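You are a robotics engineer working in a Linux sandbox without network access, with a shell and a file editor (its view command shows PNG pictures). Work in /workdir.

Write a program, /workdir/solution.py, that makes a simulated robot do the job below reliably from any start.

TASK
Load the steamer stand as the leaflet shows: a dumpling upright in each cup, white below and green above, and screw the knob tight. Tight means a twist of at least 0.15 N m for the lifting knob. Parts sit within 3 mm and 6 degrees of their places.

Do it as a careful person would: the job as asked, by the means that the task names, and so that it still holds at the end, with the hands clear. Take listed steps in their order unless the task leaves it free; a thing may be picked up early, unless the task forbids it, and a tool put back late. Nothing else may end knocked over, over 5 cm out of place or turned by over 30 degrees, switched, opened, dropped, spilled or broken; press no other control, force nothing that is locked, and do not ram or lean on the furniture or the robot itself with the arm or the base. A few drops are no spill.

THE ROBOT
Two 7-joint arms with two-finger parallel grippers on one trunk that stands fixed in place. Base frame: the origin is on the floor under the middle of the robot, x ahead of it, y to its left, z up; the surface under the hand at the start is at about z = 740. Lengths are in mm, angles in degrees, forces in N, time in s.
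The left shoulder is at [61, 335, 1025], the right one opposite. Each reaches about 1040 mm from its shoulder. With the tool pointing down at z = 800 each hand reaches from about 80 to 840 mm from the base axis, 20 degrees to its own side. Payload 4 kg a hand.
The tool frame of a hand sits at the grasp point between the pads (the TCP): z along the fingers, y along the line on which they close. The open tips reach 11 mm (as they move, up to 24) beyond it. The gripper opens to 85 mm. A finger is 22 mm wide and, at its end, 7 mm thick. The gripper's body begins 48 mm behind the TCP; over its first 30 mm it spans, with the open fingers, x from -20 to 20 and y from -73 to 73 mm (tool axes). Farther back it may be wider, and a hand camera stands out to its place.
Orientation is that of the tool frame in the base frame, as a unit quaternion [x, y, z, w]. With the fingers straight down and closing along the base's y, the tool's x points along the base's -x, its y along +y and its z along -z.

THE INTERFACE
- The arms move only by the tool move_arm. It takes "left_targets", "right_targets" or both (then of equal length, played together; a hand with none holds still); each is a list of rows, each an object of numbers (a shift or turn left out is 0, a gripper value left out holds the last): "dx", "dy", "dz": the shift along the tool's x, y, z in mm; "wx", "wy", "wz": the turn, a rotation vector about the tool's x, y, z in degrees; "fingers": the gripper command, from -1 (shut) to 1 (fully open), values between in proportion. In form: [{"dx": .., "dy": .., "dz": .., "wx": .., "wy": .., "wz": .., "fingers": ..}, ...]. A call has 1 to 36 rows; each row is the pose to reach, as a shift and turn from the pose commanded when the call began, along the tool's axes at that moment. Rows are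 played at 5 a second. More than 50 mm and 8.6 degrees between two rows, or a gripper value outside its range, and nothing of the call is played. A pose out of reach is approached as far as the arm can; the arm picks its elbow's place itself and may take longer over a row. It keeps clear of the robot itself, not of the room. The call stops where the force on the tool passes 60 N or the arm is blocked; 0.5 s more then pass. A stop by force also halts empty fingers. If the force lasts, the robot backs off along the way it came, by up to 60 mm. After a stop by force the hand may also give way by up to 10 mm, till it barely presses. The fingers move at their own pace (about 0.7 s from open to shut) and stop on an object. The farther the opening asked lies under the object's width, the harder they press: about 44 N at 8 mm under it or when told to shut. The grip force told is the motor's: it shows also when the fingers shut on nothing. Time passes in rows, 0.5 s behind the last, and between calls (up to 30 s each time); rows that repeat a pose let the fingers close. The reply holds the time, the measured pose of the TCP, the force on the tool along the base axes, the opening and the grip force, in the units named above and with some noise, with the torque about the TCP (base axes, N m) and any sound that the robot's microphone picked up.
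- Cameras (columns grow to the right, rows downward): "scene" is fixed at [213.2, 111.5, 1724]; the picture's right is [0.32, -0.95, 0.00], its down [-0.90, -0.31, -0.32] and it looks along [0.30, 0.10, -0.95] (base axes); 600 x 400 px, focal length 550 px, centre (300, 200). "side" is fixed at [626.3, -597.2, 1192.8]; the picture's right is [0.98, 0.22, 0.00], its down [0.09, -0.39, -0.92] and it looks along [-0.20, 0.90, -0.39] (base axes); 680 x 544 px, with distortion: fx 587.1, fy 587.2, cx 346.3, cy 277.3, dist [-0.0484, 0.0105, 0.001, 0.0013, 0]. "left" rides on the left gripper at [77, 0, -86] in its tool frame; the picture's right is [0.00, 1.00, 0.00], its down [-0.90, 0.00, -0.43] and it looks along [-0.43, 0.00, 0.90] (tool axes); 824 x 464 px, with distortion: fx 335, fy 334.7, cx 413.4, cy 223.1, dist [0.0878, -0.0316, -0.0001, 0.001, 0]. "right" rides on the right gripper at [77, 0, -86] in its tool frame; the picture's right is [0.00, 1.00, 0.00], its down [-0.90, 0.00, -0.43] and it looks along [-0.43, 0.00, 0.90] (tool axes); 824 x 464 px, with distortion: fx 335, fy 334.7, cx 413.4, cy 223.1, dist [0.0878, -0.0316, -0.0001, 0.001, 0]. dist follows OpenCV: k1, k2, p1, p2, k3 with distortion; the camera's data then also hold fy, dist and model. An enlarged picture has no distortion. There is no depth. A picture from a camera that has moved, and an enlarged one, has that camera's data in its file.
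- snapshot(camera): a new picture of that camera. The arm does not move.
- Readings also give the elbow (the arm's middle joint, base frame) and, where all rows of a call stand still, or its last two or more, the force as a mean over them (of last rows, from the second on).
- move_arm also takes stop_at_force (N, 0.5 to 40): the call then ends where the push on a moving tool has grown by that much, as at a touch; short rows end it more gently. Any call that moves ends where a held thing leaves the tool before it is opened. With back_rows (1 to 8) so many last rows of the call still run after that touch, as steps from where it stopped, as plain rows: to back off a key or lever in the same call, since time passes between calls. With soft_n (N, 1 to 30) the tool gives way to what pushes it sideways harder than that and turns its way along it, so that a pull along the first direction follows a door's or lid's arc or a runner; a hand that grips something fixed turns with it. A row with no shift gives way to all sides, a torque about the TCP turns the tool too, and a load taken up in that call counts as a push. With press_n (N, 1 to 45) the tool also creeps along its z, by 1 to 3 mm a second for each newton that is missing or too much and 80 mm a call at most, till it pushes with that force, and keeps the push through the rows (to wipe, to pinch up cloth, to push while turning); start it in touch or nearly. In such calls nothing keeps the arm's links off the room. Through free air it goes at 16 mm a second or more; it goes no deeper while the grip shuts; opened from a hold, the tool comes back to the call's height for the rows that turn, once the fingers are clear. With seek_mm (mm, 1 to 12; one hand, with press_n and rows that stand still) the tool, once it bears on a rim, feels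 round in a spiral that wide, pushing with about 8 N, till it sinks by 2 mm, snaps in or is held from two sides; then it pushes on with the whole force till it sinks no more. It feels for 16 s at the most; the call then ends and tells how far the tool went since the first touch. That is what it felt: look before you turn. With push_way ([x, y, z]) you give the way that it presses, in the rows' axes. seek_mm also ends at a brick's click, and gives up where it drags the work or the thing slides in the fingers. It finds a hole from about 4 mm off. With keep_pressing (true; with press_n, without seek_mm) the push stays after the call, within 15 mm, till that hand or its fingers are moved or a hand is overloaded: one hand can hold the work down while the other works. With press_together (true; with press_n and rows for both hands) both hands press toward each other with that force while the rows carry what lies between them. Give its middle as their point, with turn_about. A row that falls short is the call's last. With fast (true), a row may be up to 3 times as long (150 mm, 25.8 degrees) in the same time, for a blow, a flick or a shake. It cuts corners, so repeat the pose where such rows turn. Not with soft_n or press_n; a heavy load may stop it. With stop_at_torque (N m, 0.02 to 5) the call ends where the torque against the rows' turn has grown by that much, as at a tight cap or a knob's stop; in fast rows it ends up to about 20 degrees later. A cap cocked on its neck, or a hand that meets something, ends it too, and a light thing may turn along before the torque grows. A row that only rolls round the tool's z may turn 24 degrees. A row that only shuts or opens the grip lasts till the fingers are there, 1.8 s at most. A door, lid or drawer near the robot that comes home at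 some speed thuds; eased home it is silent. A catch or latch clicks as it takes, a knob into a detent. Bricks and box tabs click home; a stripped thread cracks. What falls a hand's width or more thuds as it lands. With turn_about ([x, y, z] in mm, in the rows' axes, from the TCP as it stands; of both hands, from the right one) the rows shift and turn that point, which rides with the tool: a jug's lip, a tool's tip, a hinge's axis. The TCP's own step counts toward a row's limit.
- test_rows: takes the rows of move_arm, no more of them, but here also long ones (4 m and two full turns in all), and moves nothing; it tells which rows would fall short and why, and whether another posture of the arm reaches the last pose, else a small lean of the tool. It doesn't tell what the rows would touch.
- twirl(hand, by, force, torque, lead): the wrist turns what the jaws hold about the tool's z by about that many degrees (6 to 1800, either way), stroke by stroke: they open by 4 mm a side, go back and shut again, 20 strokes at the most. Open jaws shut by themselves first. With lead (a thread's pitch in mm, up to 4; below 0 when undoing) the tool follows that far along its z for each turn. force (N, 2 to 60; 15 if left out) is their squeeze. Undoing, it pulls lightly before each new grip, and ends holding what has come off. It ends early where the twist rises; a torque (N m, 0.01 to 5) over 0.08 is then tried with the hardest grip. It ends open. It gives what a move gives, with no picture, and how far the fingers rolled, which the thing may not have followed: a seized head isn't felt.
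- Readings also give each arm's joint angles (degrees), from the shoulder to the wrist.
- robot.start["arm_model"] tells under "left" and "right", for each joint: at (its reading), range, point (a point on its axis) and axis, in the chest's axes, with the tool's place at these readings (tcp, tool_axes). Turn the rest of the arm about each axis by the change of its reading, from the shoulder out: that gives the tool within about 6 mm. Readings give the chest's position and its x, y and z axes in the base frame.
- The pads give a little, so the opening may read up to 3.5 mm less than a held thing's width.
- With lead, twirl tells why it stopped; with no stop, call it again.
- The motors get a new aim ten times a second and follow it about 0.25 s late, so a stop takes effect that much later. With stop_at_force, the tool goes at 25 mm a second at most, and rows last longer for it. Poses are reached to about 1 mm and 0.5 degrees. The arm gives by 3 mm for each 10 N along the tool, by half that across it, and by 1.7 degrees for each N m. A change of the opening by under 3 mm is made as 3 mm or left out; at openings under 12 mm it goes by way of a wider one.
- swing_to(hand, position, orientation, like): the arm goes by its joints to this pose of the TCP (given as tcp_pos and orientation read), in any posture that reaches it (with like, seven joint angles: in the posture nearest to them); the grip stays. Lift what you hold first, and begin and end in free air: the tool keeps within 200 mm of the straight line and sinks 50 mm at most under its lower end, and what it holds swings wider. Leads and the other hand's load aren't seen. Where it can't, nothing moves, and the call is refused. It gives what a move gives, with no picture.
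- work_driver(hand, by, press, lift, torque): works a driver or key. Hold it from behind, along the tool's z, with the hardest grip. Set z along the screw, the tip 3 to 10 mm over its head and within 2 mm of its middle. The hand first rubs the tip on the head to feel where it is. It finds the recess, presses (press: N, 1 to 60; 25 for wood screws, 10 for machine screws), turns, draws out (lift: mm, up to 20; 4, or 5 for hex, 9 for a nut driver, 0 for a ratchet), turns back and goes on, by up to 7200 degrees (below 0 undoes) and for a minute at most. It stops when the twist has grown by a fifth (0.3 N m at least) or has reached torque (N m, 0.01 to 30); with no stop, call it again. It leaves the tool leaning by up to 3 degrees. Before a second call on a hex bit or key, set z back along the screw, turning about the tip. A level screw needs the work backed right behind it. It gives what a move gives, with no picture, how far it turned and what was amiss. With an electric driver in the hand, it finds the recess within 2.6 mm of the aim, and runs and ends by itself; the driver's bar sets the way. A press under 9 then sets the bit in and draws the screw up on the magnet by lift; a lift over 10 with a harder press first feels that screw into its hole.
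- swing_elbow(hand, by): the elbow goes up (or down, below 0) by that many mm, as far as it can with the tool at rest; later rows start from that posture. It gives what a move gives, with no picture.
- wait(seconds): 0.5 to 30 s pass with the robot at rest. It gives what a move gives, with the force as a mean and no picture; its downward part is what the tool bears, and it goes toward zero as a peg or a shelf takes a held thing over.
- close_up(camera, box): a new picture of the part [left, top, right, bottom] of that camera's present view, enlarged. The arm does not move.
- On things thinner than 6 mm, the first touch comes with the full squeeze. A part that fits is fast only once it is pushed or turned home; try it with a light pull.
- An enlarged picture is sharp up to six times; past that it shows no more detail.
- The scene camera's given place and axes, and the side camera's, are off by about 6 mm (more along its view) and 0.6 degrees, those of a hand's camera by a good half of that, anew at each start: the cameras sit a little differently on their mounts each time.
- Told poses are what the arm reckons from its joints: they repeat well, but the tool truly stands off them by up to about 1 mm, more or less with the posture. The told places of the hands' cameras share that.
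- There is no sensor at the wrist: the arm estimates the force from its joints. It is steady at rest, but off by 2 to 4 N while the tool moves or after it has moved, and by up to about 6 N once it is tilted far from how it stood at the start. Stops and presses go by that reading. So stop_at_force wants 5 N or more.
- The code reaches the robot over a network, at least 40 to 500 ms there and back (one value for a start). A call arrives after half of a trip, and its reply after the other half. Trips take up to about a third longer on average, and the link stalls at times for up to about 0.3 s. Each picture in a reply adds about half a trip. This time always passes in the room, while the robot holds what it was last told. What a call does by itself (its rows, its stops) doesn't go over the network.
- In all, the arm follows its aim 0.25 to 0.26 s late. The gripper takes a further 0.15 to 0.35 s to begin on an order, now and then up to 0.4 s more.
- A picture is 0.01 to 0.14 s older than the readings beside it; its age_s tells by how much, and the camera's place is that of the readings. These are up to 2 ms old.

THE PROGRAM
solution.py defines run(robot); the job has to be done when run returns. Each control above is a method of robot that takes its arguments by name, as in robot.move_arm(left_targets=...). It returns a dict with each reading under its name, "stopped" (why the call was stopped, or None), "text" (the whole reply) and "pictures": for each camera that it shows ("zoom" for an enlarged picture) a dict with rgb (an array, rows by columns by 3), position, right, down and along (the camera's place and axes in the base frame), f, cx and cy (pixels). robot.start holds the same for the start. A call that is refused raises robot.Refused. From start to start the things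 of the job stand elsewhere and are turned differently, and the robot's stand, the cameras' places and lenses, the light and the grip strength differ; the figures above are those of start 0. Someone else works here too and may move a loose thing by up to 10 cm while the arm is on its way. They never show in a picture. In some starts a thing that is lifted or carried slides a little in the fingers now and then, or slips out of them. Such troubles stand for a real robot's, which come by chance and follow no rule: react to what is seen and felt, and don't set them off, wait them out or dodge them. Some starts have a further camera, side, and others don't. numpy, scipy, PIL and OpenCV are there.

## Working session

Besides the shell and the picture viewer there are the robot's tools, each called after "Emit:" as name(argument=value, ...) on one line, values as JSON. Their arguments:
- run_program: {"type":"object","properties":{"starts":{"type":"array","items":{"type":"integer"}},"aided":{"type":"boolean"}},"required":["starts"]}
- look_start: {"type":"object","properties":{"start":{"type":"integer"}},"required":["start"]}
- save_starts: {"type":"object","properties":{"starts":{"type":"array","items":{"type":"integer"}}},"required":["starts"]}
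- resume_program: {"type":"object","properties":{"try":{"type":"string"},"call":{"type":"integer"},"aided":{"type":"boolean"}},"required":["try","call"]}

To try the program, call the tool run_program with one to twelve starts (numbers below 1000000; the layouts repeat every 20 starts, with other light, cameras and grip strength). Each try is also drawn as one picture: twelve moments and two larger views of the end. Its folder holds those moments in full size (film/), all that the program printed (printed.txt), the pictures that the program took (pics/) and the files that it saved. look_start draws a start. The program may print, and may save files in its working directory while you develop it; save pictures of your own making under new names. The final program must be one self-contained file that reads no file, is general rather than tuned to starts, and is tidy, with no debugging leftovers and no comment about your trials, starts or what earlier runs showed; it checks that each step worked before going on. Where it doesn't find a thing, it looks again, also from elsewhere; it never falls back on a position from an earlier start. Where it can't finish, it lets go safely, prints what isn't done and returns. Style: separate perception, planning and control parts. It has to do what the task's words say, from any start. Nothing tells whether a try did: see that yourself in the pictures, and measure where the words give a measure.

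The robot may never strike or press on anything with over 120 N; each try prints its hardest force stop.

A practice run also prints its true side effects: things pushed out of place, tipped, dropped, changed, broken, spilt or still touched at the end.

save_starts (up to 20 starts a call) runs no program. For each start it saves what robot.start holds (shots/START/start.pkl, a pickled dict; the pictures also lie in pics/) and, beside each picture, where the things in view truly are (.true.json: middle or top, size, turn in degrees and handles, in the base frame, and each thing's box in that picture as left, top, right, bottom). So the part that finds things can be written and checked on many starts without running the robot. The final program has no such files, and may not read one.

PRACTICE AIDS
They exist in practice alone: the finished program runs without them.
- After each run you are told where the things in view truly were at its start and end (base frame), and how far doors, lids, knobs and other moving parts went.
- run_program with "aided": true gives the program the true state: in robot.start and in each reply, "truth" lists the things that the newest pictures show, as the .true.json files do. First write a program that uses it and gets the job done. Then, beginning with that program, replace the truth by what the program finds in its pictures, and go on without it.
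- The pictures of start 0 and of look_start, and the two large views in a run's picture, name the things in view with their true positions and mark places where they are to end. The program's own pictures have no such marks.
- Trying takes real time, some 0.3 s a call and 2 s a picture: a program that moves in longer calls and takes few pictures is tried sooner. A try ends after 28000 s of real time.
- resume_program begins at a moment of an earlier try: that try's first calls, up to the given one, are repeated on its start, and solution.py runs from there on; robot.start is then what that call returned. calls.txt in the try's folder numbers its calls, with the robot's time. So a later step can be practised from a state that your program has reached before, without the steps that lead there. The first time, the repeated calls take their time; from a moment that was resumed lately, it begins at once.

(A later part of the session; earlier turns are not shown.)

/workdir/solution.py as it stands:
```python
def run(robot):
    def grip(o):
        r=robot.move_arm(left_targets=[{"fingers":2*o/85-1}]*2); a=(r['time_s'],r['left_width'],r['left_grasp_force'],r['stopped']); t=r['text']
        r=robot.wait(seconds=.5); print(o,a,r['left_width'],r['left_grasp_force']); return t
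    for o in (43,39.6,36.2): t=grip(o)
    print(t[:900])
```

```bash
cd /workdir; for d in runs/00[1-9]* runs/010*; do echo "== $d $(wc -l < $d/printed.txt 2>/dev/null)"; done | tr '\n' ' '; echo; grep -l -i "dump" runs/00*/solution.py | tr '\n' ' '; for d in runs/00[4-9]* runs/010*; do echo "== $d"; grep -v "^ *\.*$" $d/printed.txt | head -24 | cut -c1-150; done 2>/dev/null | head -120
```

```text
== runs/002_start0 23 == runs/003_start0 35 == runs/004_start0 77 == runs/005_start0 39 == runs/006_start0 90 == runs/007_start0 23 == runs/008_start0 29 == runs/009_start4 55 == runs/010_start4 8 
runs/003_start0/solution.py runs/004_start0/solution.py runs/005_start0/solution.py runs/006_start0/solution.py runs/007_start0/solution.py runs/008_start0/solution.py runs/009_start4/solution.py == runs/004_start0
t 1.5 left [420.3, 400.3, 1000.0] [0.3 0.3 0. ] F [-0.3, -1.0, 0.8] T [0.2, -0.02, 0.09] w 85.1 g 0.1 None []
t 3.8 right [329.6, 80.5, 799.2] [-0.4  0.5 -0.8] F [-0.2, -1.8, -0.2] T [0.22, 0.01, 0.18] w 85.1 g 0.1 None []
t 4.8 right [329.9, 80.3, 799.7] None F [-0.1, -1.7, 0.0] T [0.22, 0.03, 0.17] w 85.1 g 0.0 None []
t 6.1 right [330.2, 39.5, 772.3] [ 0.2 -0.5  0.3] F [-2.1, 0.4, 0.4] T [-0.04, -0.13, 0.16] w 85.1 g 0.0 None []
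t 12.3 right [330.1, 40.0, 750.4] [0.1 0.  5.4] F [-0.9, 0.3, 1.3] T [0.06, -0.05, 0.24] w 85.1 g 0.3 stopped in row 27 (right hand): the force on the
t 13.5 right [330.1, 40.1, 750.4] None F [-0.8, 0.5, 0.8] T [0.03, -0.04, 0.25] w 85.1 g 0.2 None []
t 14.6 right [329.9, 39.6, 779.8] [-0.1 -0.4 -0.2] F [-0.5, 1.7, -1.4] T [-0.19, -0.03, -0.07] w 85.1 g 0.1 None []
t 16.0 right [329.9, 39.8, 780.1] None F [-0.4, 1.8, -1.6] T [-0.2, -0.02, -0.06] w 50.4 g 0.1 None []
t 17.1 right [329.9, 40.2, 771.7] [-0.1  0.2 -0.3] F [-0.9, 1.2, 0.3] T [-0.17, -0.1, 0.18] w 50.4 g 0.1 None []
t 21.2 right [330.1, 40.3, 760.5] [ 0.1  0.3 15.5] F [-1.5, 1.2, -0.1] T [-0.15, -0.18, 0.12] w 50.4 g 0.1 stopped in row 17 (right hand): the force o
t 22.5 right [330.1, 40.3, 760.5] None F [-1.6, 1.2, -0.3] T [-0.16, -0.19, 0.13] w 50.4 g 0.2 None []
t 23.6 right [329.5, 40.2, 779.7] [-0.5  0.2 -0.3] F [0.1, 0.2, -1.7] T [0.02, 0.05, 0.0] w 50.4 g 0.0 None []
t 24.8 right [329.5, 40.3, 779.8] None F [0.3, 0.2, -1.8] T [0.03, 0.08, 0.01] w 40.3 g 0.2 None []
t 25.9 right [329.9, 39.3, 772.1] [-0.1 -0.7  0.1] F [-0.1, 0.3, 0.4] T [-0.05, 0.04, 0.27] w 40.3 g 0.0 None []
t 29.5 right [330.5, 39.9, 762.2] [ 0.5 -0.1 17.2] F [0.5, -0.2, 1.5] T [-0.01, 0.15, 0.13] w 40.0 g 0.1 stopped in row 14 (right hand): the force on 
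t 30.7 right [330.6, 40.1, 762.2] None F [0.5, 0.1, 1.2] T [-0.01, 0.15, 0.14] w 40.3 g 0.1 None []
t 31.9 right [329.5, 40.1, 780.3] [-0.5  0.1  0.3] F [-1.0, 0.4, 0.1] T [-0.07, 0.03, -0.06] w 40.3 g 0.1 None []
t 33.3 right [329.5, 40.1, 780.2] None F [-1.0, 0.3, 0.0] T [-0.06, 0.03, -0.07] w 20.3 g 0.0 None []
t 34.4 right [330.3, 38.9, 771.5] [ 0.3 -1.1 -0.5] F [0.4, 1.6, 2.1] T [-0.27, 0.21, 0.15] w 20.3 g 0.1 None []
t 37.4 right [329.9, 39.7, 763.7] [-0.1 -0.3 18.7] F [-0.3, 3.0, 3.3] T [-0.55, 0.15, 0.33] w 20.3 g 0.0 stopped in row 11 (right hand): the force on 
t 38.6 right [330.0, 39.8, 763.7] None F [-0.2, 3.0, 3.1] T [-0.55, 0.14, 0.34] w 20.3 g 0.0 None []
t 39.8 right [330.1, 39.9, 780.0] [ 0.1 -0.1  0. ] F [-0.8, 1.1, 0.2] T [-0.21, 0.04, -0.11] w 20.3 g 0.0 None []
t 41.1 right [330.0, 39.9, 779.8] None F [-0.9, 1.1, 0.3] T [-0.22, 0.02, -0.11] w 0.0 g 33.2 None []
t 42.3 right [329.9, 39.7, 772.1] [-0.1 -0.3  0.1] F [-0.9, 0.4, 1.1] T [-0.24, -0.02, 0.14] w 0.0 g 32.4 None []
== runs/005_start0
t 104.9 left [438.8, 162.0, 884.9] [-0.2  0.5 -0.1] F [0.7, 0.2, 1.0] T [-0.01, 0.28, -0.01] w 3.2 g 39.5 None []
    steamer stand [522.0, 164.0, 793.0] -86.0 0 [740.0, 846.0]
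    steamer plate [522.0, 164.0, 857.0] -91.0 2 [843.0, 870.0]
    steamer plate [425.0, -53.0, 751.0] -93.0 0 [740.0, 761.0]
t 111.8 left [439.2, 161.0, 806.7] [ 0.2 -0.5 11.7] F [-1.8, -0.2, 2.4] T [0.13, -0.38, 0.03] w 3.2 g 39.6 stopped in row 29 (left hand): the force on
t 113.1 left [439.0, 161.0, 806.7] None F [-1.7, -0.1, 2.1] T [0.12, -0.39, 0.03] w 3.2 g 39.3 None []
    steamer stand [522.0, 164.0, 793.0] -86.0 0 [740.0, 846.0]
    steamer plate [522.0, 164.0, 784.0] -90.0 2 [770.0, 798.0]
    steamer plate [425.0, -53.0, 751.0] -93.0 0 [740.0, 761.0]
t 115.1 left [439.0, 161.0, 805.8] None F [-1.9, 0.0, 0.8] T [-0.04, -0.34, 0.05] w 16.0 g 0.1 None []
    steamer stand [522.0, 164.0, 793.0] -86.0 0 [740.0, 846.0]
    steamer plate [523.0, 164.0, 784.0] -90.0 1 [771.0, 796.0]
    steamer plate [425.0, -53.0, 751.0] -93.0 0 [740.0, 761.0]
t 117.1 left [439.0, 161.5, 900.0] [0. 0. 0.] F [0.2, -1.0, 1.3] T [0.22, -0.03, -0.06] w 16.0 g 0.0 None []
t 119.2 left [500.0, 163.7, 899.4] [ 0.  -0.3 -0.6] F [-1.8, 0.2, 0.7] T [0.0, -0.25, -0.02] w 16.0 g 0.1 None []
    steamer stand [522.0, 164.0, 793.0] -86.0 0 [740.0, 846.0]
    steamer plate [523.0, 164.0, 783.0] -90.0 0 [773.0, 794.0]
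    steamer plate [425.0, -53.0, 751.0] -93.0 0 [740.0, 761.0]
    steamer stand leaflet [739.0, 164.0, 873.0] -88.0 0 [740.0, 1005.0]
t 121.3 left [500.0, 163.8, 899.2] None F [-1.8, 0.1, 0.7] T [0.01, -0.25, -0.01] w 54.7 g 0.2 None []
t 123.2 left [576.5, 286.2, 900.2] [0.5 0.2 0.2] F [0.2, -2.4, 0.6] T [0.49, -0.07, -0.08] w 54.7 g 0.0 None []
t 124.8 left [575.4, 286.4, 820.0] [-0.6  0.4  0. ] F [1.1, -1.9, 1.4] T [0.38, 0.04, 0.08] w 54.7 g 0.1 None []
t 126.9 left [576.4, 286.5, 772.6] [ 0.4  0.5 -0.4] F [-0.3, -0.8, 1.3] T [0.18, -0.04, 0.04] w 54.7 g 0.1 None []
t 129.0 left [576.4, 286.3, 772.9] None F [-0.3, -0.8, 1.3] T [0.18, -0.06, 0.03] w 44.8 g 0.0 None []
== runs/006_start0
t 141.2 left [575.1, 286.1, 772.4] [-0.9  0.1 -0.6] F [0.0, -2.2, 0.3] T [0.5, -0.01, 0.12] w 35.6 g 1.7 stopped in row 7 (left hand): the held thing 
t 142.5 left [575.2, 286.1, 772.5] None F [0.0, -2.2, 0.7] T [0.51, -0.01, 0.12] w 52.4 g 0.0 None []
t 143.7 left [575.9, 286.1, 776.9] [-0.1  0.1 -0.1] F [-0.3, -1.4, 0.2] T [0.22, -0.1, 0.07] w 52.4 g 0.0 None []
t 145.9 left [575.9, 286.0, 777.3] None F [-0.3, -1.4, 0.2] T [0.22, -0.11, 0.07] w 37.3 g 0.1 stopped in row 3 (left hand): the held thing left the t
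t 148.1 left [575.6, 285.9, 880.4] [-0.4 -0.1  0.4] F [-0.5, -1.7, 1.3] T [0.33, -0.13, -0.03] w 34.7 g 2.1 None []
    white potato dumpling [581.0, 454.0, 763.0] -92.0 0 [748.0, 778.0]
    white potato dumpling [580.0, 398.0, 763.0] -55.0 0 [748.0, 778.0]
    white potato dumpling [578.0, 342.0, 763.0] -18.0 0 [748.0, 778.0]
    white potato dumpling [575.0, 286.0, 866.0] 18.0 0 [851.0, 881.0]
    white dumpling board [579.0, 370.0, 744.0] -92.0 0 [740.0, 748.0]
t 151.4 left [557.3, 197.9, 879.9] [ 0.3 -0.1 -0.1] F [1.0, -1.5, -0.4] T [0.23, 0.14, 0.0] w 34.7 g 1.6 None []
t 153.4 left [557.2, 198.4, 805.8] [ 0.2  0.4 -0.2] F [-0.8, -2.1, 3.1] T [0.4, -0.18, 0.04] w 34.7 g 1.6 None []
    steamer plate [523.0, 164.0, 783.0] -90.0 0 [773.0, 794.0]
    white potato dumpling [581.0, 454.0, 763.0] -92.0 0 [748.0, 778.0]
    white potato dumpling [580.0, 398.0, 763.0] -55.0 0 [748.0, 778.0]
    white potato dumpling [578.0, 342.0, 763.0] -18.0 0 [748.0, 778.0]
    white potato dumpling [558.0, 199.0, 791.0] -60.0 0 [776.0, 806.0]
    steamer plate [425.0, -53.0, 751.0] -93.0 0 [740.0, 761.0]
t 155.1 left [557.4, 198.4, 806.2] None F [-0.8, -2.1, 3.4] T [0.37, -0.19, 0.05] w 48.4 g 0.0 None []
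t 156.8 left [557.1, 197.5, 890.0] [ 0.1 -0.5  0. ] F [-0.6, -1.5, 0.7] T [0.41, -0.16, 0.01] w 48.4 g 0.1 None []
    steamer plate [523.0, 164.0, 783.0] -90.0 0 [773.0, 794.0]
    white potato dumpling [581.0, 454.0, 763.0] -92.0 0 [748.0, 778.0]
    white potato dumpling [580.0, 398.0, 763.0] -55.0 0 [748.0, 778.0]
    white potato dumpling [578.0, 342.0, 763.0] -18.0 0 [748.0, 778.0]
== runs/007_start0
t 306.7 right [522.5, 164.1, 891.5] None F [-0.6, -1.0, 0.4] T [0.13, 0.1, 0.09] w 45.5 g 0.1 None []
{'stopped': None, 'time_s': 306.7, 'fingers rolled': 1010.0, 'strokes': 6} [52.9, 60.3, 23.3, 37.3, -21.0, 84.9, -160.1] [-0.491, 0.871, 0.007, -0.001
    steamer stand [522.0, 164.0, 793.0] -86.0 0 [740.0, 846.0]
    steamer plate [523.0, 164.0, 783.0] -90.0 0 [773.0, 794.0]
    steamer plate [522.0, 165.0, 830.0] -92.0 0 [820.0, 841.0]
    lifting knob [522.0, 164.0, 861.0] -38.0 0 [836.0, 886.0]
    steamer stand leaflet [739.0, 164.0, 873.0] -88.0 0 [740.0, 1005.0]
t 368.9 right [521.4, 164.3, 890.3] None F [0.0, 0.3, -1.7] T [-0.03, 0.12, 0.07] w 46.1 g 0.1 None []
{'stopped': None, 'time_s': 368.9, 'fingers rolled': 720.0, 'strokes': 5} [53.5, 59.7, 22.8, 38.7, -19.6, 83.5, -160.5] [-0.492, 0.871, 0.001, 0.005]
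    steamer stand [522.0, 164.0, 793.0] -86.0 0 [740.0, 846.0]
    steamer plate [523.0, 164.0, 783.0] -91.0 0 [773.0, 794.0]
    steamer plate [522.0, 165.0, 830.0] -92.0 0 [820.0, 841.0]
    lifting knob [522.0, 164.0, 858.0] -39.0 0 [833.0, 883.0]
    steamer stand leaflet [739.0, 164.0, 873.0] -88.0 0 [740.0, 1005.0]
t 423.9 right [521.8, 164.4, 889.6] None F [0.7, 0.7, 1.1] T [-0.13, 0.15, 0.21] w 46.8 g 0.1 the twist at the wrist rose to the torque asked for []
{'stopped': 'the twist at the wrist rose to the torque asked for', 'time_s': 423.9, 'fingers rolled': 424.0, 'strokes': 5} [46.0, 59.5, -3.3, 37.9, 3.
    steamer stand [522.0, 164.0, 793.0] -86.0 0 [740.0, 846.0]
    steamer plate [523.0, 164.0, 783.0] -91.0 0 [773.0, 794.0]
    steamer plate [522.0, 165.0, 830.0] -93.0 0 [820.0, 841.0]
    lifting knob [522.0, 164.0, 857.0] -127.0 0 [832.0, 882.0]
    steamer stand leaflet [739.0, 164.0, 873.0] -88.0 0 [740.0, 1005.0]
t 426.1 right [521.8, 164.4, 889.6] None F [0.6, 0.8, 1.2] T [-0.15, 0.14, 0.2] w 50.0 g 0.1 None []
t 427.4 right [521.3, 164.4, 949.9] [-0.5  0.   0.3] F [-0.5, 0.6, -0.1] T [-0.15, 0.05, 0.07] w 50.0 g 0.1 None []
== runs/008_start0
t 1.1 right [373.9, -39.4, 1036.3] None F [-0.2, 0.0, 0.2] T [0.0, -0.03, -0.03] w 52.4 g 0.1 None []
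t 4.4 right [583.9, -53.3, 899.6] [-0.1 -0.3 -0.4] F [-0.6, -0.6, 0.2] T [-0.03, 0.08, 0.08] w 52.4 g 0.0 None []
t 6.4 right [583.9, -53.1, 776.8] [-0.1 -0.1 -0.2] F [-2.8, 3.6, -1.2] T [-0.55, -0.35, 0.13] w 52.4 g 0.1 None []
t 8.2 right [584.0, -52.9, 777.5] None F [-2.8, 3.5, -1.1] T [-0.54, -0.36, 0.13] w 34.0 g 0.2 None []
t 9.0 right [584.8, -52.4, 798.9] [   0.8    0.6 -101.1] F [-0.1, 1.7, -1.4] T [-0.14, 0.0, -0.1] w 34.4 g 2.1 stopped in row 1 (right hand): the held
t 12.9 right [520.2, -180.5, 1130.3] [ 0.2 -0.5  0.3] F [0.7, 0.3, -2.3] T [-0.05, 0.19, -0.05] w 34.4 g 2.2 None []
t 16.7 right [520.1, -179.7, 1129.7] [ 0.1  0.3 -0.3] F [-0.8, 0.1, 1.0] T [0.03, 0.0, 0.06] w 34.4 g 2.2 None []
t 20.2 right [480.2, 0.0, 958.9] [ 0.2  0.  -1.1] F [-1.9, 1.1, -1.7] T [-0.18, -0.25, 0.11] w 34.4 g 2.3 None []
t 23.9 right [480.5, 0.0, 960.7] [0.5 0.  0.7] F [0.7, 0.6, -0.2] T [-0.08, 0.15, 0.13] w 34.4 g 1.8 None []
t 26.4 right [583.3, -53.7, 899.1] [-0.7 -0.7 -0.9] F [0.5, 0.7, -0.3] T [-0.22, 0.22, 0.06] w 34.4 g 2.2 None []
t 28.4 right [584.0, -52.4, 778.8] [0.  0.6 0.8] F [0.6, 0.6, -0.7] T [-0.12, 0.13, 0.13] w 34.4 g 1.7 None []
t 29.8 right [583.6, -52.2, 778.5] None F [0.2, 0.5, -0.5] T [-0.06, 0.07, 0.09] w 50.0 g 0.1 None []
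t 31.7 right [583.9, -53.3, 900.2] [-0.1 -0.3  0.2] F [-0.1, -0.4, 0.2] T [0.0, 0.1, -0.01] w 50.0 g 0.2 None []
t 35.0 right [384.2, 100.7, 898.9] [-0.8 -1.3 -1.1] F [-1.4, 1.3, 0.4] T [-0.12, -0.1, 0.11] w 50.0 g 0.0 None []
t 36.7 right [385.4, 102.0, 810.3] [0.4 0.  0.3] F [-2.0, 1.7, 1.7] T [-0.4, -0.09, 0.2] w 50.0 g 0.1 None []
t 38.2 right [385.4, 102.0, 810.7] None F [-2.3, 1.9, 1.6] T [-0.4, -0.1, 0.21] w 30.4 g 43.2 None []
t 40.0 right [385.1, 102.2, 900.2] [0.1 0.2 0.2] F [-0.3, 1.7, 0.8] T [-0.32, 0.0, 0.04] w 30.4 g 44.1 None []
t 44.1 right [521.0, -180.3, 1138.4] [ 1.  -0.3 -1.6] F [-0.6, 0.8, -1.5] T [-0.09, 0.03, -0.02] w 30.4 g 43.6 None []
t 48.6 right [384.2, 102.6, 900.7] [-0.8  0.6  0.7] F [-0.6, -0.7, -0.2] T [-0.03, -0.01, 0.24] w 30.4 g 43.8 None []
t 51.0 right [385.7, 101.6, 810.6] [ 0.7 -0.4  0.1] F [1.4, -0.8, 0.8] T [0.14, 0.18, 0.27] w 30.4 g 44.3 None []
```

```bash
cd /workdir; sed -n 24,39p runs/005_start0/printed.txt | cut -c1-170; grep -n -i "grip" runs/005_start0/solution.py | tail -8;  grep -v "^ *\.*$" runs/009_start4/printed.txt | cut -c1-150 | head -56; cat runs/010_start4/printed.txt | cut -c1-400; tail -22 runs/010_start4/solution.py
```

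```text
t 129.0 left [576.4, 286.3, 772.9] None F [-0.3, -0.8, 1.3] T [0.18, -0.06, 0.03] w 44.8 g 0.0 None []
t 130.7 left [576.4, 286.3, 772.9] None F [-0.3, -0.8, 1.4] T [0.18, -0.06, 0.03] w 40.9 g 0.0 None []
t 132.4 left [576.4, 286.3, 772.9] None F [-0.4, -0.9, 1.3] T [0.19, -0.05, 0.04] w 38.0 g 0.2 None []
t 134.5 left [576.5, 286.0, 773.1] None F [-0.5, -0.8, 2.1] T [0.18, -0.07, 0.03] w 35.6 g 1.3 None []
t 136.6 left [575.7, 285.4, 789.6] [-0.3 -0.6 -0.4] F [0.8, -0.2, 0.0] T [0.09, 0.03, 0.08] w 35.6 g 1.5 None []
    white potato dumpling [581.0, 454.0, 763.0] -92.0 0 [748.0, 778.0]
    white potato dumpling [580.0, 398.0, 763.0] -55.0 0 [748.0, 778.0]
    white potato dumpling [578.0, 342.0, 763.0] -18.0 0 [748.0, 778.0]
    white potato dumpling [576.0, 286.0, 779.0] 19.0 0 [764.0, 794.0]
    white dumpling board [579.0, 370.0, 744.0] -92.0 0 [740.0, 748.0]
t 138.9 left [576.6, 286.1, 850.4] [0.6 0.1 0.4] F [0.7, -0.3, 0.6] T [0.1, 0.12, -0.09] w 35.6 g 1.6 None []
    white potato dumpling [581.0, 454.0, 763.0] -92.0 0 [748.0, 778.0]
    white potato dumpling [580.0, 398.0, 763.0] -55.0 0 [748.0, 778.0]
    white potato dumpling [578.0, 342.0, 763.0] -18.0 0 [748.0, 778.0]
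    white potato dumpling [576.0, 286.0, 840.0] 19.0 0 [825.0, 855.0]
    white dumpling board [579.0, 370.0, 744.0] -92.0 0 [740.0, 748.0]
36:    def grip(s,h,w,hold=1):
55:    a.grip('left',16)
60:    a.grip('left',55)
67:        a.grip('left',w,3)
13 things
short sleeve grasp 15.0 (np.float64(90.0), 30) [361. 158. 748.]
!! STOP go 60.7 stopped in row 10 (left hand): the arm was blocked (upper arm on something outside); the c 31.6 0.0 []
!! STOP go 62.3 stopped in row 5 (left hand): the arm was blocked (upper arm on something outside); the co 31.6 0.1 []
!! OFF [ 29.5        -24.68228616   1.8       ] time_s: 62.3
left_tcp_pos: [390.5, 142.3, 885.8]
left_orientation: [-0.675, 0.692, -0.183, -0.178]
left_contact_force: [0.4, -0.2, -1.1]
left_wrist_torque: [-0.14, 0.14, 0.03]
left_width: 31.6
left_grasp_force: 0.1
left_joint angles: [-32.5, 32.6, -52.8, 123.0, -6.9, 28.4, 83.6]
left_elbow: [243.9, 456.2, 1382.0]
right_tcp_pos: [379.8, -430.6, 1079.1]
right_orientation: [0.423, 0.906, 0.003, 0.0]
right_contact_force: [1.5, 0.5, -0.7]
right_wrist_torque: [0.0, 0.31, -0.02]
right_width: 85.2
right_grasp_force: 0.0
right_joint angles: [6.0, 3.0, 25.4, 97.5, -1.6, 79.7, 149.7]
right_elbow: [85.0, -333.0, 1445.1]
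left joints allow a turn about the tool's z of: [170.0, -310.0]
the left upper arm leant on something, up to 20 N
chest position: [0.3, -0.3, 1024.9]
chest axes: [[1.0, 0.0, -0.0002], [0.0, 1.0, 0.0005], [0.0002, -0.0005, 1.0]]
hardest press of base, trunk or arm so far: 66 N
stops so far: 2
stopped in row 5 (left hand): the arm was blocked (upper arm on something outside); the commanded pose is now the measured one
!! STOP down 65.2 stopped in row 4 (left hand): the arm was blocked (upper arm on something outside); the co 31.6 0.2 []
!! STOP down2 68.8 stopped in row 11 (left hand): the arm was blocked (upper arm on something outside); the c 31.6 0.0 []
!! STOP lift 74.4 stopped in row 5 (left hand): the arm was blocked (upper arm on something outside); the co 0.0 21.3 []
!! STOP lift 75.8 stopped in row 4 (left hand): the arm was blocked (upper arm on something outside); the co 0.0 21.6 []
   lifted [-11.  -11.4  21.2] tilt 0 (0.0, 21.9) 0.0 21.6 !!
!! LOST lifted [361. 158. 748.] 0
short sleeve grasp 15.0 (np.float64(90.0), 30) [361. 158. 748.]
!! STOP go 82.2 stopped in row 7 (left hand): the arm was blocked (upper arm on something outside); the co 30.8 0.1 []
!! STOP down 86.9 stopped in row 4 (left hand): the arm was blocked (upper arm on something outside); the co 30.8 0.1 []
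!! STOP down2 90.4 stopped in row 10 (left hand): the arm was blocked (upper arm on something outside); the c 30.8 0.1 []
!! STOP lift 96.2 stopped in row 6 (left hand): the arm was blocked (upper arm on something outside); the co 0.0 21.5 []
   lifted [-24.9  -3.4  68.8] tilt 0 (0.0, 22.0) 0.0 21.6 !!
!! LOST lifted [361. 158. 748.] 0
short sleeve grasp 15.0 (np.float64(90.0), 30) [361. 158. 748.]
!! STOP down 106.2 stopped in row 5 (left hand): the arm was blocked (upper arm on something outside); the co 30.8 0.0 []
!! STOP down2 109.5 stopped in row 9 (left hand): the arm was blocked; the commanded pose is now the measured  30.8 0.1 []
!! STOP lift 115.3 stopped in row 5 (left hand): the arm was blocked (upper arm on something outside); the co 0.0 21.7 []
   lifted [-28.4  -2.8  76.7] tilt 0 (0.0, 22.1) 0.0 22.2 !!
!! LOST lifted [361. 158. 748.] 0
short sleeve grasp 15.0 (np.float64(90.0), 30) [361. 158. 748.]
!! STOP down 125.7 stopped in row 5 (left hand): the arm was blocked; the commanded pose is now the measured  30.8 0.1 []
!! STOP down2 128.8 stopped in row 8 (left hand): the arm was blocked (upper arm on something outside); the co 30.8 0.1 []
!! STOP lift 134.6 stopped in row 4 (left hand): the arm was blocked (upper arm on something outside); the co 0.0 21.9 []
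   lifted [-34.9  -2.4  87.4] tilt 0 (0.0, 21.5) 0.0 21.8 !!
!! LOST lifted [361. 158. 748.] 0
!! FAILED
start 62.3 [390.6, 142.4, 885.6] [-32.5, 32.6, -52.8, 123.0, -6.9, 28.4, 83.6] [244.0, 456.1, 1381.9] stopped in row 5 (left hand): the arm was blocked (upper arm on something outside); the commanded pose is now the measured one time_s: 62.3 | left_tcp_pos: [390.6, 142.4, 885.6] | left_orientation: [-0.675, 0.692, -0.183, -0.178] | left_contact_force: [0.4, -0.2, -1.1] | left_wrist_torque: [-0.14,
20 63.9 [390.8, 144.0, 884.8] [-25.6, 28.5, -41.6, 123.2, -21.4, 30.2, 98.0] [233.9, 421.1, 1397.0] None time_s: 63.9 | left_tcp_pos: [390.8, 144.0, 884.8] | left_orientation: [-0.677, 0.691, -0.183, -0.178] | left_contact_force: [0.9, -0.5, -1.6] | left_wrist_torque: [-0.12, 0.1, 0.1] | left_width: 31.6 | left_gras
100 65.8 [390.7, 143.9, 884.9] [-4.8, 22.8, -13.2, 123.9, -42.3, 37.7, 118.9] [221.0, 349.0, 1413.1] None time_s: 65.8 | left_tcp_pos: [390.7, 143.9, 884.9] | left_orientation: [-0.676, 0.691, -0.182, -0.179] | left_contact_force: [2.1, 1.7, -1.3] | left_wrist_torque: [-0.33, 0.17, -0.12] | left_width: 31.6 | left_gr
100 66.8 [390.8, 144.0, 884.8] [-4.9, 22.8, -13.3, 123.9, -42.2, 37.7, 118.8] [221.0, 349.0, 1413.1] None time_s: 66.8 | left_tcp_pos: [390.8, 144.0, 884.8] | left_orientation: [-0.676, 0.691, -0.182, -0.179] | left_contact_force: [2.1, 1.7, -1.3] | left_wrist_torque: [-0.33, 0.17, -0.12] | left_width: 31.6 | left_gr
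5 67.9 [390.8, 144.0, 884.8] [-4.9, 22.8, -13.3, 123.9, -42.2, 37.7, 118.8] [221.0, 349.0, 1413.1] None time_s: 67.9 | left_tcp_pos: [390.8, 144.0, 884.8] | left_orientation: [-0.676, 0.691, -0.182, -0.179] | left_contact_force: [1.9, 1.7, -1.4] | left_wrist_torque: [-0.34, 0.15, -0.11] | left_width: 31.6 | left_gr
wait 69.1 [390.8, 144.0, 884.8] [-4.9, 22.8, -13.3, 123.9, -42.2, 37.7, 118.8] [221.0, 349.0, 1413.1] None time_s: 69.1 | left_tcp_pos: [390.8, 144.0, 884.8] | left_orientation: [-0.676, 0.691, -0.182, -0.179] | left_contact_force: [1.9, 1.7, -1.3] | left_mean force: [2.0, 1.65, -1.27] | left_wrist_torque: [-0.33, 0
unpitch 71.8 [391.5, 143.5, 884.8] [33.7, 21.5, 5.3, 113.4, -1.8, 44.8, 63.4] [192.0, 248.1, 1415.9] None time_s: 71.8 | left_tcp_pos: [391.5, 143.5, 884.8] | left_orientation: [-0.701, 0.713, -0.002, 0.007] | left_contact_force: [1.7, -1.8, 0.7] | left_wrist_torque: [0.55, 0.33, 0.13] | left_width: 31.6 | left_grasp
100 72.9 [391.1, 143.1, 884.8] [33.8, 21.5, 5.2, 113.4, -1.8, 44.7, 63.4] [191.9, 249.0, 1416.0] None time_s: 72.9 | left_tcp_pos: [391.1, 143.1, 884.8] | left_orientation: [-0.701, 0.713, -0.002, 0.007] | left_contact_force: [1.2, -0.8, 0.5] | left_wrist_torque: [0.42, 0.28, 0.14] | left_width: 31.6 | left_grasp
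            if not self._send([{"fingers": command}] * 2):
                break
        self.reply = self.robot.wait(seconds=0.5)

    def twirl(self, angle, torque):
        self.reply = self.robot.twirl(hand=self.side, by=angle, force=15, torque=torque, lead=THREAD_PITCH)
        self.aim = self.pose
        return self.reply["stopped"]


def run(robot):
    def say(r,tag): print(tag,r['time_s'],r['left_tcp_pos'],r['left_joint angles'],r['left_elbow'],r['stopped'],r['text'][:200].replace('\n',' | '))
    say(robot.start,'start')
    for by in (20,100,100,5):
        try: say(robot.swing_elbow(hand='left',by=by),by)
        except robot.Refused as e: print('refused',by,e)
    r=robot.wait(seconds=.5); say(r,'wait')
    row=lambda **k:[{a:b*(i+1)/10 for a,b in k.items()} for i in range(10)]
    say(robot.move_arm(left_targets=row(wy=-30)),'unpitch')
    for by in (100,):
        try: say(robot.swing_elbow(hand='left',by=by),by)
        except robot.Refused as e: print('refused',by,e)
```

```bash
cd /workdir; cat > solution.py <<'E'
def run(robot):
    def grip(o):
        r=robot.move_arm(left_targets=[{"fingers":2*o/85-1}]*2); r=robot.wait(seconds=.5); return r['time_s']
    def watch(o,t0,n=14):
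        r=robot.move_arm(left_targets=[{"fingers":2*o/85-1,'dz':0.01}]); out=[]
        for i in range(n):
            out.append((round(r['time_s']-t0,1),r['left_width'],r['left_grasp_force']))
            r=robot.test_rows(left_targets=[{'dz':0.01}])
            if 'left_width' not in r: r=robot.close_up(camera='left',box=[400,200,420,220])
        print(o,*out); return r['time_s']
    grip(43); t=grip(39.6)
    t=watch(36.2,t,24)
    for o in (36.2,36.2,35.6,36.8,34.5):
        t=grip(o+3.4); watch(o,t)
E
```

```text
(no output)
```

Emit:
resume_program(try="runs/032_start50", call=315)

```text
start 50: the program crashed; ended at 531 s after 7 calls; force stops 0; side effects: st green broken; picture: runs/036_start50/film.png
truly, at the start (base frame, mm): steamer stand middle [435.0, 165.0, 793.0], turned -90.0 degrees; short sleeve middle [297.0, 269.0, 758.0], turned -96.0 degrees; steamer plate middle [327.0, 425.0, 751.0], turned 70.0 degrees; white potato dumpling middle [484.0, 439.0, 763.0], turned -90.0 degrees; white potato dumpling middle [484.0, 383.0, 763.0], turned -53.0 degrees; white potato dumpling middle [484.0, 327.0, 763.0], turned -16.0 degrees; white potato dumpling middle [484.0, 271.0, 763.0], turned 21.0 degrees; long sleeve middle [291.0, 212.0, 765.0], turned -96.0 degrees; steamer plate middle [329.0, -62.0, 751.0], turned -101.0 degrees; green potato dumpling middle [484.0, 59.0, 763.0], turned -90.0 degrees; green potato dumpling middle [484.0, 3.0, 763.0], turned -53.0 degrees; green potato dumpling middle [484.0, -53.0, 763.0], turned -16.0 degrees; green potato dumpling middle [484.0, -109.0, 763.0], turned 21.0 degrees; lifting knob middle [284.0, 154.0, 773.0], turned -96.0 degrees; white dumpling board middle [484.0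, 355.0, 744.0], turned -90.0 degrees; green dumpling board middle [484.0, -25.0, 744.0], turned -90.0 degrees
truly, at the end (base frame, mm): steamer stand middle [435.0, 165.0, 793.0], turned -90.0 degrees; steamer plate middle [435.0, 166.0, 783.0], turned 90.0 degrees; white potato dumpling middle [401.0, 199.0, 790.0], turned -44.0 degrees; white potato dumpling middle [469.0, 131.0, 790.0], turned -157.0 degrees; white potato dumpling middle [401.0, 132.0, 790.0], turned 89.0 degrees; steamer plate middle [435.0, 166.0, 830.0], turned -91.0 degrees; green potato dumpling middle [470.0, 198.0, 837.0], turned 15.0 degrees; green potato dumpling middle [401.0, 132.0, 837.0], turned 52.0 degrees; green potato dumpling middle [468.0, 131.0, 837.0], turned 0.0 degrees; green potato dumpling middle [484.0, -109.0, 763.0], turned 21.0 degrees; lifting knob middle [284.0, 154.0, 773.0], turned -96.0 degrees; green dumpling board middle [484.0, -25.0, 744.0], turned -90.0 degrees; quartered tin middle [475.0, -275.0, 764.0], turned -90.0 degrees; three well tin middle [310.0, -265.0, 764.0], turned -90.0 degrees; steamer stand leaflet middle [637.0, 170.0, 873.0], turned -89.0 degrees; tiffin lid middle [468.0, -448.0, 749.0], turned -90.0 degrees
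Traceback (most recent call last):
  File "solution.py", line 12, in run
    t=watch(36.2,t,24)
  File "solution.py", line 7, in watch
    out.append((round(r['time_s']-t0,1),r['left_width'],r['left_grasp_force']))
                      ~^^^^^^^^^^
KeyError: 'time_s'
```

```bash
cd /workdir; cat > solution.py <<'E'
def run(robot):
    def grip(o,n=2):
        a=robot.move_arm(left_targets=[{"fingers":2*o/85-1}]*n); b=robot.wait(seconds=.5); return a,b
    def close(o):
        grip(o+6.8); _,p=grip(o+3.4); a,b=grip(o,1); c=robot.wait(seconds=.5)
        s=f"{a['time_s']-p['time_s']:.1f}s "+'>'.join(f"{r['left_width']}/{r['left_grasp_force']}" for r in (a,b,c))
        grip(49); return s
    for k in range(11):
        print(k*3,' | '.join(close(o) for o in (36.8,36.2,35.4,34.4)))
        robot.move_arm(left_targets=[{'wz':3}]*2)
E
```

```text
(no output)
```

Emit:
resume_program(try="runs/032_start50", call=315)

```text
start 50: the program ran to its end; ended at 999 s after 407 calls; force stops 0; side effects: st green broken; picture: runs/037_start50/film.png
truly, at the start (base frame, mm): steamer stand middle [435.0, 165.0, 793.0], turned -90.0 degrees; short sleeve middle [297.0, 269.0, 758.0], turned -96.0 degrees; steamer plate middle [327.0, 425.0, 751.0], turned 70.0 degrees; white potato dumpling middle [484.0, 439.0, 763.0], turned -90.0 degrees; white potato dumpling middle [484.0, 383.0, 763.0], turned -53.0 degrees; white potato dumpling middle [484.0, 327.0, 763.0], turned -16.0 degrees; white potato dumpling middle [484.0, 271.0, 763.0], turned 21.0 degrees; long sleeve middle [291.0, 212.0, 765.0], turned -96.0 degrees; steamer plate middle [329.0, -62.0, 751.0], turned -101.0 degrees; green potato dumpling middle [484.0, 59.0, 763.0], turned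 -90.0 degrees; green potato dumpling middle [484.0, 3.0, 763.0], turned -53.0 degrees; green potato dumpling middle [484.0, -53.0, 763.0], turned -16.0 degrees; green potato dumpling middle [484.0, -109.0, 763.0], turned 21.0 degrees; lifting knob middle [284.0, 154.0, 773.0], turned -96.0 degrees; white dumpling board middle [484.0, 355.0, 744.0], turned -90.0 degrees; green dumpling board middle [484.0, -25.0, 744.0], turned -90.0 degrees
truly, at the end (base frame, mm): steamer stand middle [435.0, 165.0, 793.0], turned -90.0 degrees; steamer plate middle [435.0, 166.0, 783.0], turned 90.0 degrees; white potato dumpling middle [401.0, 199.0, 790.0], turned -44.0 degrees; white potato dumpling middle [469.0, 131.0, 790.0], turned -157.0 degrees; white potato dumpling middle [401.0, 132.0, 790.0], turned 89.0 degrees; steamer plate middle [435.0, 166.0, 830.0], turned -91.0 degrees; green potato dumpling middle [470.0, 198.0, 837.0], turned 15.0 degrees; green potato dumpling middle [401.0, 132.0, 837.0], turned 52.0 degrees; green potato dumpling middle [468.0, 131.0, 837.0], turned 0.0 degrees; green potato dumpling middle [484.0, -109.0, 763.0], turned 20.0 degrees; lifting knob middle [284.0, 154.0, 773.0], turned -96.0 degrees; green dumpling board middle [484.0, -25.0, 744.0], turned -90.0 degrees; quartered tin middle [475.0, -275.0, 764.0], turned -90.0 degrees; three well tin middle [310.0, -265.0, 764.0], turned -90.0 degrees; steamer stand leaflet middle [637.0, 170.0, 873.0], turned -89.0 degrees; tiffin lid middle [468.0, -448.0, 749.0], turned -90.0 degrees
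0 1.3s 36.9/0.8>36.9/1.0>36.9/1.0 | 1.3s 36.4/1.1>36.4/1.4>36.4/1.5 | 1.3s 34.8/0.0>35.6/0.8>35.6/0.8 | 1.3s 28.1/12.2>34.8/1.0>34.8/0.1
3 1.3s 36.4/0.1>36.4/0.1>36.4/0.0 | 1.3s 36.4/0.0>36.4/0.1>36.4/0.0 | 1.2s 35.6/0.0>35.6/0.0>35.6/0.1 | 1.3s 34.8/0.7>34.8/0.0>34.8/0.2
6 1.3s 36.9/0.0>36.9/0.0>36.9/0.1 | 1.3s 36.9/0.1>36.9/0.1>36.9/0.0 | 1.3s 35.6/0.0>35.6/0.0>35.6/0.0 | 1.3s 34.8/0.0>34.8/0.0>34.8/0.0
9 1.2s 36.9/0.1>36.9/0.0>36.9/0.0 | 1.2s 36.9/0.1>36.9/0.1>36.9/0.1 | 1.2s 35.6/0.2>35.6/0.1>35.6/0.0 | 1.2s 34.8/0.0>34.8/0.0>34.8/0.2
12 1.3s 36.9/0.0>36.9/0.1>36.9/0.0 | 1.3s 36.4/0.1>36.4/0.0>36.4/0.0 | 1.3s 35.6/0.0>35.6/0.0>35.6/0.1 | 1.3s 34.8/0.7>34.8/0.9>34.8/0.6
15 1.2s 36.9/0.1>36.9/0.1>36.9/0.2 | 1.3s 36.9/0.1>36.9/0.1>36.9/0.1 | 1.3s 35.6/0.1>35.6/0.1>35.6/0.1 | 1.3s 34.8/0.2>34.8/0.2>34.8/1.0
18 1.2s 36.9/0.0>36.9/0.1>36.9/0.1 | 1.2s 36.0/0.1>36.0/0.1>36.0/0.1 | 1.2s 36.0/0.1>36.0/0.0>36.0/0.0 | 1.2s 35.2/0.4>35.2/0.2>35.2/0.9
21 1.3s 36.9/0.2>36.9/0.0>36.9/0.1 | 1.2s 36.0/0.0>36.0/0.1>36.0/0.0 | 1.2s 36.0/0.0>36.0/0.0>36.0/0.0 | 1.2s 33.2/1.5>33.2/2.3>33.2/1.9
24 1.2s 36.9/0.1>36.9/0.0>36.9/0.1 | 1.2s 36.0/0.1>36.0/0.0>36.0/0.0 | 1.3s 36.0/0.1>36.0/0.0>36.0/0.0 | 1.3s 35.2/0.6>35.2/0.5>35.2/0.9
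27 1.3s 36.9/0.1>36.9/0.1>36.9/0.1 | 1.2s 36.0/0.1>36.0/0.0>36.0/0.1 | 1.3s 35.2/0.9>35.2/0.4>35.2/0.5 | 1.2s 34.4/0.8>34.4/0.9>34.4/0.5
30 1.2s 37.2/0.1>37.2/0.1>37.2/0.0 | 1.3s 36.4/0.1>36.4/0.0>36.4/0.1 | 1.3s 35.6/0.8>35.6/0.7>35.6/0.2 | 1.3s 34.8/0.3>34.8/0.8>34.8/0.8
```

```bash
cd /workdir; cat > solution.py <<'E'
def run(robot):
    def grip(o,n=2):
        a=robot.move_arm(left_targets=[{"fingers":2*o/85-1}]*n); b=robot.wait(seconds=.5); return a,b
    def close(o):
        _,p=grip(44); a,b=grip(o,1)
        return '>'.join(f"{r['left_width']}/{r['left_grasp_force']}" for r in (a,b))
    for k in range(11):
        print(k*3,' | '.join(close(o) for o in (36.2,35.4,34.4,33.4,36.2))); grip(49)
        robot.move_arm(left_targets=[{'wz':3}]*2)
E
```

```text
(no output)
```

Emit:
resume_program(try="runs/032_start50", call=315)

```text
start 50: the program ran to its end; ended at 817 s after 253 calls; force stops 0; side effects: none; picture: runs/038_start50/film.png
truly, at the start (base frame, mm): steamer stand middle [435.0, 165.0, 793.0], turned -90.0 degrees; short sleeve middle [297.0, 269.0, 758.0], turned -96.0 degrees; steamer plate middle [327.0, 425.0, 751.0], turned 70.0 degrees; white potato dumpling middle [484.0, 439.0, 763.0], turned -90.0 degrees; white potato dumpling middle [484.0, 383.0, 763.0], turned -53.0 degrees; white potato dumpling middle [484.0, 327.0, 763.0], turned -16.0 degrees; white potato dumpling middle [484.0, 271.0, 763.0], turned 21.0 degrees; long sleeve middle [291.0, 212.0, 765.0], turned -96.0 degrees; steamer plate middle [329.0, -62.0, 751.0], turned -101.0 degrees; green potato dumpling middle [484.0, 59.0, 763.0], turned -90.0 degrees; green potato dumpling middle [484.0, 3.0, 763.0], turned -53.0 degrees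; green potato dumpling middle [484.0, -53.0, 763.0], turned -16.0 degrees; green potato dumpling middle [484.0, -109.0, 763.0], turned 21.0 degrees; lifting knob middle [284.0, 154.0, 773.0], turned -96.0 degrees; white dumpling board middle [484.0, 355.0, 744.0], turned -90.0 degrees; green dumpling board middle [484.0, -25.0, 744.0], turned -90.0 degrees
truly, at the end (base frame, mm): steamer stand middle [435.0, 165.0, 793.0], turned -90.0 degrees; steamer plate middle [435.0, 166.0, 783.0], turned 90.0 degrees; white potato dumpling middle [401.0, 199.0, 790.0], turned -44.0 degrees; white potato dumpling middle [469.0, 131.0, 790.0], turned -157.0 degrees; white potato dumpling middle [401.0, 132.0, 790.0], turned 89.0 degrees; steamer plate middle [435.0, 166.0, 830.0], turned -91.0 degrees; green potato dumpling middle [470.0, 198.0, 837.0], turned 15.0 degrees; green potato dumpling middle [401.0, 132.0, 837.0], turned 52.0 degrees; green potato dumpling middle [468.0, 131.0, 837.0], turned 0.0 degrees; green potato dumpling middle [484.0, -110.0, 763.0], turned 18.0 degrees; lifting knob middle [284.0, 154.0, 773.0], turned -96.0 degrees; green dumpling board middle [484.0, -25.0, 744.0], turned -90.0 degrees; quartered tin middle [475.0, -275.0, 764.0], turned -90.0 degrees; three well tin middle [310.0, -265.0, 764.0], turned -90.0 degrees; steamer stand leaflet middle [637.0, 170.0, 873.0], turned -89.0 degrees; tiffin lid middle [468.0, -448.0, 749.0], turned -90.0 degrees
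0 35.2/1.9>35.2/1.7 | 35.6/1.4>35.6/1.9 | 35.2/1.6>35.2/2.0 | 34.0/3.9>34.0/3.0 | 35.6/2.4>35.6/2.1
3 36.4/0.9>36.9/1.4 | 36.0/1.3>36.0/1.2 | 34.0/3.1>34.0/3.2 | 33.2/4.4>33.2/3.8 | 36.4/1.2>36.4/0.7
6 36.9/0.6>36.9/0.6 | 36.0/0.8>36.0/0.7 | 33.5/2.5>33.5/2.6 | 34.0/2.1>34.0/2.6 | 36.0/0.5>36.0/1.1
9 36.4/0.6>36.4/1.1 | 35.6/1.1>35.6/1.0 | 35.2/1.4>35.2/1.7 | 33.5/2.7>33.5/3.0 | 36.9/1.0>36.9/1.2
12 34.8/1.7>34.8/2.2 | 34.8/1.8>34.8/2.5 | 35.2/1.6>35.2/1.5 | 34.0/2.8>34.0/3.3 | 35.2/2.7>34.8/1.7
15 36.0/0.0>36.0/0.1 | 35.6/0.6>35.2/0.6 | 34.4/0.8>34.8/1.6 | 34.0/1.0>34.0/1.3 | 36.0/0.3>36.0/0.5
18 36.0/0.8>36.0/0.3 | 35.2/0.4>35.2/0.6 | 34.4/1.2>34.4/0.6 | 34.0/1.0>34.0/1.4 | 36.9/0.0>36.9/0.0
21 36.9/0.1>36.9/0.0 | 36.0/0.4>36.0/1.0 | 33.5/1.8>33.5/1.4 | 34.0/1.6>34.0/1.9 | 36.9/0.1>36.9/0.1
24 36.9/0.2>36.9/0.1 | 36.0/0.3>36.0/0.4 | 33.5/2.6>33.5/2.2 | 34.0/1.9>34.0/1.9 | 36.9/0.1>36.9/0.1
27 36.9/0.1>36.9/0.2 | 36.0/0.4>36.0/0.9 | 33.5/1.7>33.5/2.1 | 34.0/1.4>34.0/1.7 | 36.0/0.3>36.0/0.5
30 36.0/0.8>36.0/0.6 | 35.2/0.6>35.2/0.8 | 34.8/1.3>34.8/0.8 | 34.0/1.6>34.0/1.8 | 36.0/0.7>36.0/0.7
```

```bash
cd /workdir; grep -n "#31[0-9] \|#32[0-9] " runs/032_start47/printed.txt | cut -c1-200; sed -n 312,324p runs/032_start47/calls.txt | tr '\n' ';'; grep -n "#13[0-9] " runs/032_start44/printed.txt | cut -c1-200; sed -n 132,144p runs/032_start44/calls.txt | tr '\n' ';'; cat > solution.py <<'E'
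import numpy as np
def run(robot):
    def grip(o,n=2):
        a=robot.move_arm(left_targets=[{"fingers":2*o/85-1}]*n); b=robot.wait(seconds=.5); return a,b
    R={}
    for k in range(16):
        for o in (35.4,34.6,35.4,34.6):
            a,b=grip(o,1); R.setdefault(o,[]).append((a['left_width'],a['left_grasp_force'],b['left_width'],b['left_grasp_force']))
            if a['stopped']: print(k,o,R[o][-1],a['stopped'][:60])
            grip(49)
        robot.move_arm(left_targets=[{'wz':2,'dy':(.8,-1.6,1.6,-.8)[k%4]}]*2)
    for o,r in R.items(): print(o,np.min(r,0),np.median(r,0),np.max(r,0))
E
```

```text
134:     #310 standing green dumpling sight<follow s=0.77 err [0.3 1.  1. ] tilt 0.0/0
135:   #319 t=583.5 move_arm stop: stopped in row 2 (left hand): the held thing left the tool; the comman | None | tcp [574.1, -33.9, 777.7] w 39.6 f 0.1 F [0.5, -0.4, -0.7]
136:     #323 held green dumpling s=0.71 w=36.4 f=0.8 slid [-0.5  0.  -0. ] 0.0 err [-0.8  0.9  1.8] tilt 0.1/0
137:     #325 plate sight<check_stand [0.3 0.1] err [-0.4  0.8  1.7] tilt 0.1/0
138:     #326 held green dumpling s=0.82 w=36.4 f=1.3 slid [0. 0. 0.] 0.0 err [-0.1  1.1  1.6] tilt 0.1/0
312 572.9 s wait;313 574.6 s move_arm;314 576.0 s wait;315 577.2 s move_arm;316 578.5 s wait;317 580.1 s move_arm;318 581.4 s wait;319 583.5 s move_arm;320 584.7 s move_arm;321 586.0 s wait;322 589.6 s move_arm;323 589.8 s close_up;324 593.5 s swing_to;55:     #131 standing white dumpling sight<follow s=0.76 err [-1.   0.8 -0.1] tilt 0.0/0
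56:   #136 t=237.2 move_arm stop: stopped in row 2 (left hand): the held thing left the tool; the comman | None | tcp [572.0, 414.9, 777.2] w 46.0 f 0.9 F [0.5, -0.3, 0.6]
132 232.3 s move_arm;133 233.3 s wait;134 234.3 s move_arm;135 235.4 s wait;136 237.2 s move_arm;137 238.2 s move_arm;138 239.2 s wait;139 242.6 s move_arm;140 242.6 s close_up;141 245.9 s swing_to;142 245.9 s snapshot;143 246.2 s close_up;144 250.9 s move_arm;
```

Emit:
resume_program(try="runs/032_start50", call=315)

```text
start 50: the program ran to its end; ended at 843 s after 272 calls; force stops 0; side effects: st green broken; picture: runs/039_start50/film.png
truly, at the start (base frame, mm): steamer stand middle [435.0, 165.0, 793.0], turned -90.0 degrees; short sleeve middle [297.0, 269.0, 758.0], turned -96.0 degrees; steamer plate middle [327.0, 425.0, 751.0], turned 70.0 degrees; white potato dumpling middle [484.0, 439.0, 763.0], turned -90.0 degrees; white potato dumpling middle [484.0, 383.0, 763.0], turned -53.0 degrees; white potato dumpling middle [484.0, 327.0, 763.0], turned -16.0 degrees; white potato dumpling middle [484.0, 271.0, 763.0], turned 21.0 degrees; long sleeve middle [291.0, 212.0, 765.0], turned -96.0 degrees; steamer plate middle [329.0, -62.0, 751.0], turned -101.0 degrees; green potato dumpling middle [484.0, 59.0, 763.0], turned -90.0 degrees; green potato dumpling middle [484.0, 3.0, 763.0], turned -53.0 degrees; green potato dumpling middle [484.0, -53.0, 763.0], turned -16.0 degrees; green potato dumpling middle [484.0, -109.0, 763.0], turned 21.0 degrees; lifting knob middle [284.0, 154.0, 773.0], turned -96.0 degrees; white dumpling board middle [484.0, 355.0, 744.0], turned -90.0 degrees; green dumpling board middle [484.0, -25.0, 744.0], turned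 -90.0 degrees
truly, at the end (base frame, mm): steamer stand middle [435.0, 165.0, 793.0], turned -90.0 degrees; steamer plate middle [435.0, 166.0, 783.0], turned 90.0 degrees; white potato dumpling middle [401.0, 199.0, 790.0], turned -44.0 degrees; white potato dumpling middle [469.0, 131.0, 790.0], turned -157.0 degrees; white potato dumpling middle [401.0, 132.0, 790.0], turned 89.0 degrees; steamer plate middle [435.0, 166.0, 830.0], turned -91.0 degrees; green potato dumpling middle [470.0, 198.0, 837.0], turned 15.0 degrees; green potato dumpling middle [401.0, 132.0, 837.0], turned 52.0 degrees; green potato dumpling middle [468.0, 131.0, 837.0], turned 0.0 degrees; green potato dumpling middle [483.0, -110.0, 763.0], turned 12.0 degrees; lifting knob middle [284.0, 154.0, 773.0], turned -96.0 degrees; green dumpling board middle [484.0, -25.0, 744.0], turned -90.0 degrees; quartered tin middle [475.0, -275.0, 764.0], turned -90.0 degrees; three well tin middle [310.0, -265.0, 764.0], turned -90.0 degrees; steamer stand leaflet middle [637.0, 170.0, 873.0], turned -89.0 degrees; tiffin lid middle [468.0, -448.0, 749.0], turned -90.0 degrees
0 35.4 (45.2, 0.1, 36.0, 1.3) stopped in row 1 (left hand): the held thing left the tool; 
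0 34.6 (44.8, 0.1, 28.4, 13.3) stopped in row 1 (left hand): the held thing left the tool; 
35.4 [35.2  0.  35.2  0. ] [35.2  0.1 35.2  0.1] [45.2  1.1 36.   1.3]
34.6 [34.4  0.  28.4  0. ] [35.2  0.1 35.2  0.1] [44.8  0.8 35.2 13.3]
```

```bash
cd /workdir; cat > solution.py <<'E'
import numpy as np
def run(robot):
    def grip(o,n=2):
        a=robot.move_arm(left_targets=[{"fingers":2*o/85-1}]*n); b=robot.wait(seconds=.5); return b
    robot.move_arm(left_targets=[{'dz':-20*i} for i in (1,2,3,3)])
    for a,o in ((49,35.4),(44,35.4),(39.6,36.2)):
        S=[]
        for k in range(18):
            t0=grip(a)['time_s']; r=robot.move_arm(left_targets=[{"fingers":2*o/85-1,'dz':.01*(i+1)} for i in range(1+k%3)])
            for i in range(3):
                S.append((round(r['time_s']-t0,1),r['left_width'],r['left_grasp_force'])); r=robot.wait(seconds=.5)
        S=np.array(S); print(a,o)
        print('  '+' | '.join(f"{t}: {np.unique(S[S[:,0]==t,1]).tolist()} {S[S[:,0]==t,2].max()}" for t in np.unique(S[:,0])))
E
```

```text
(no output)
```

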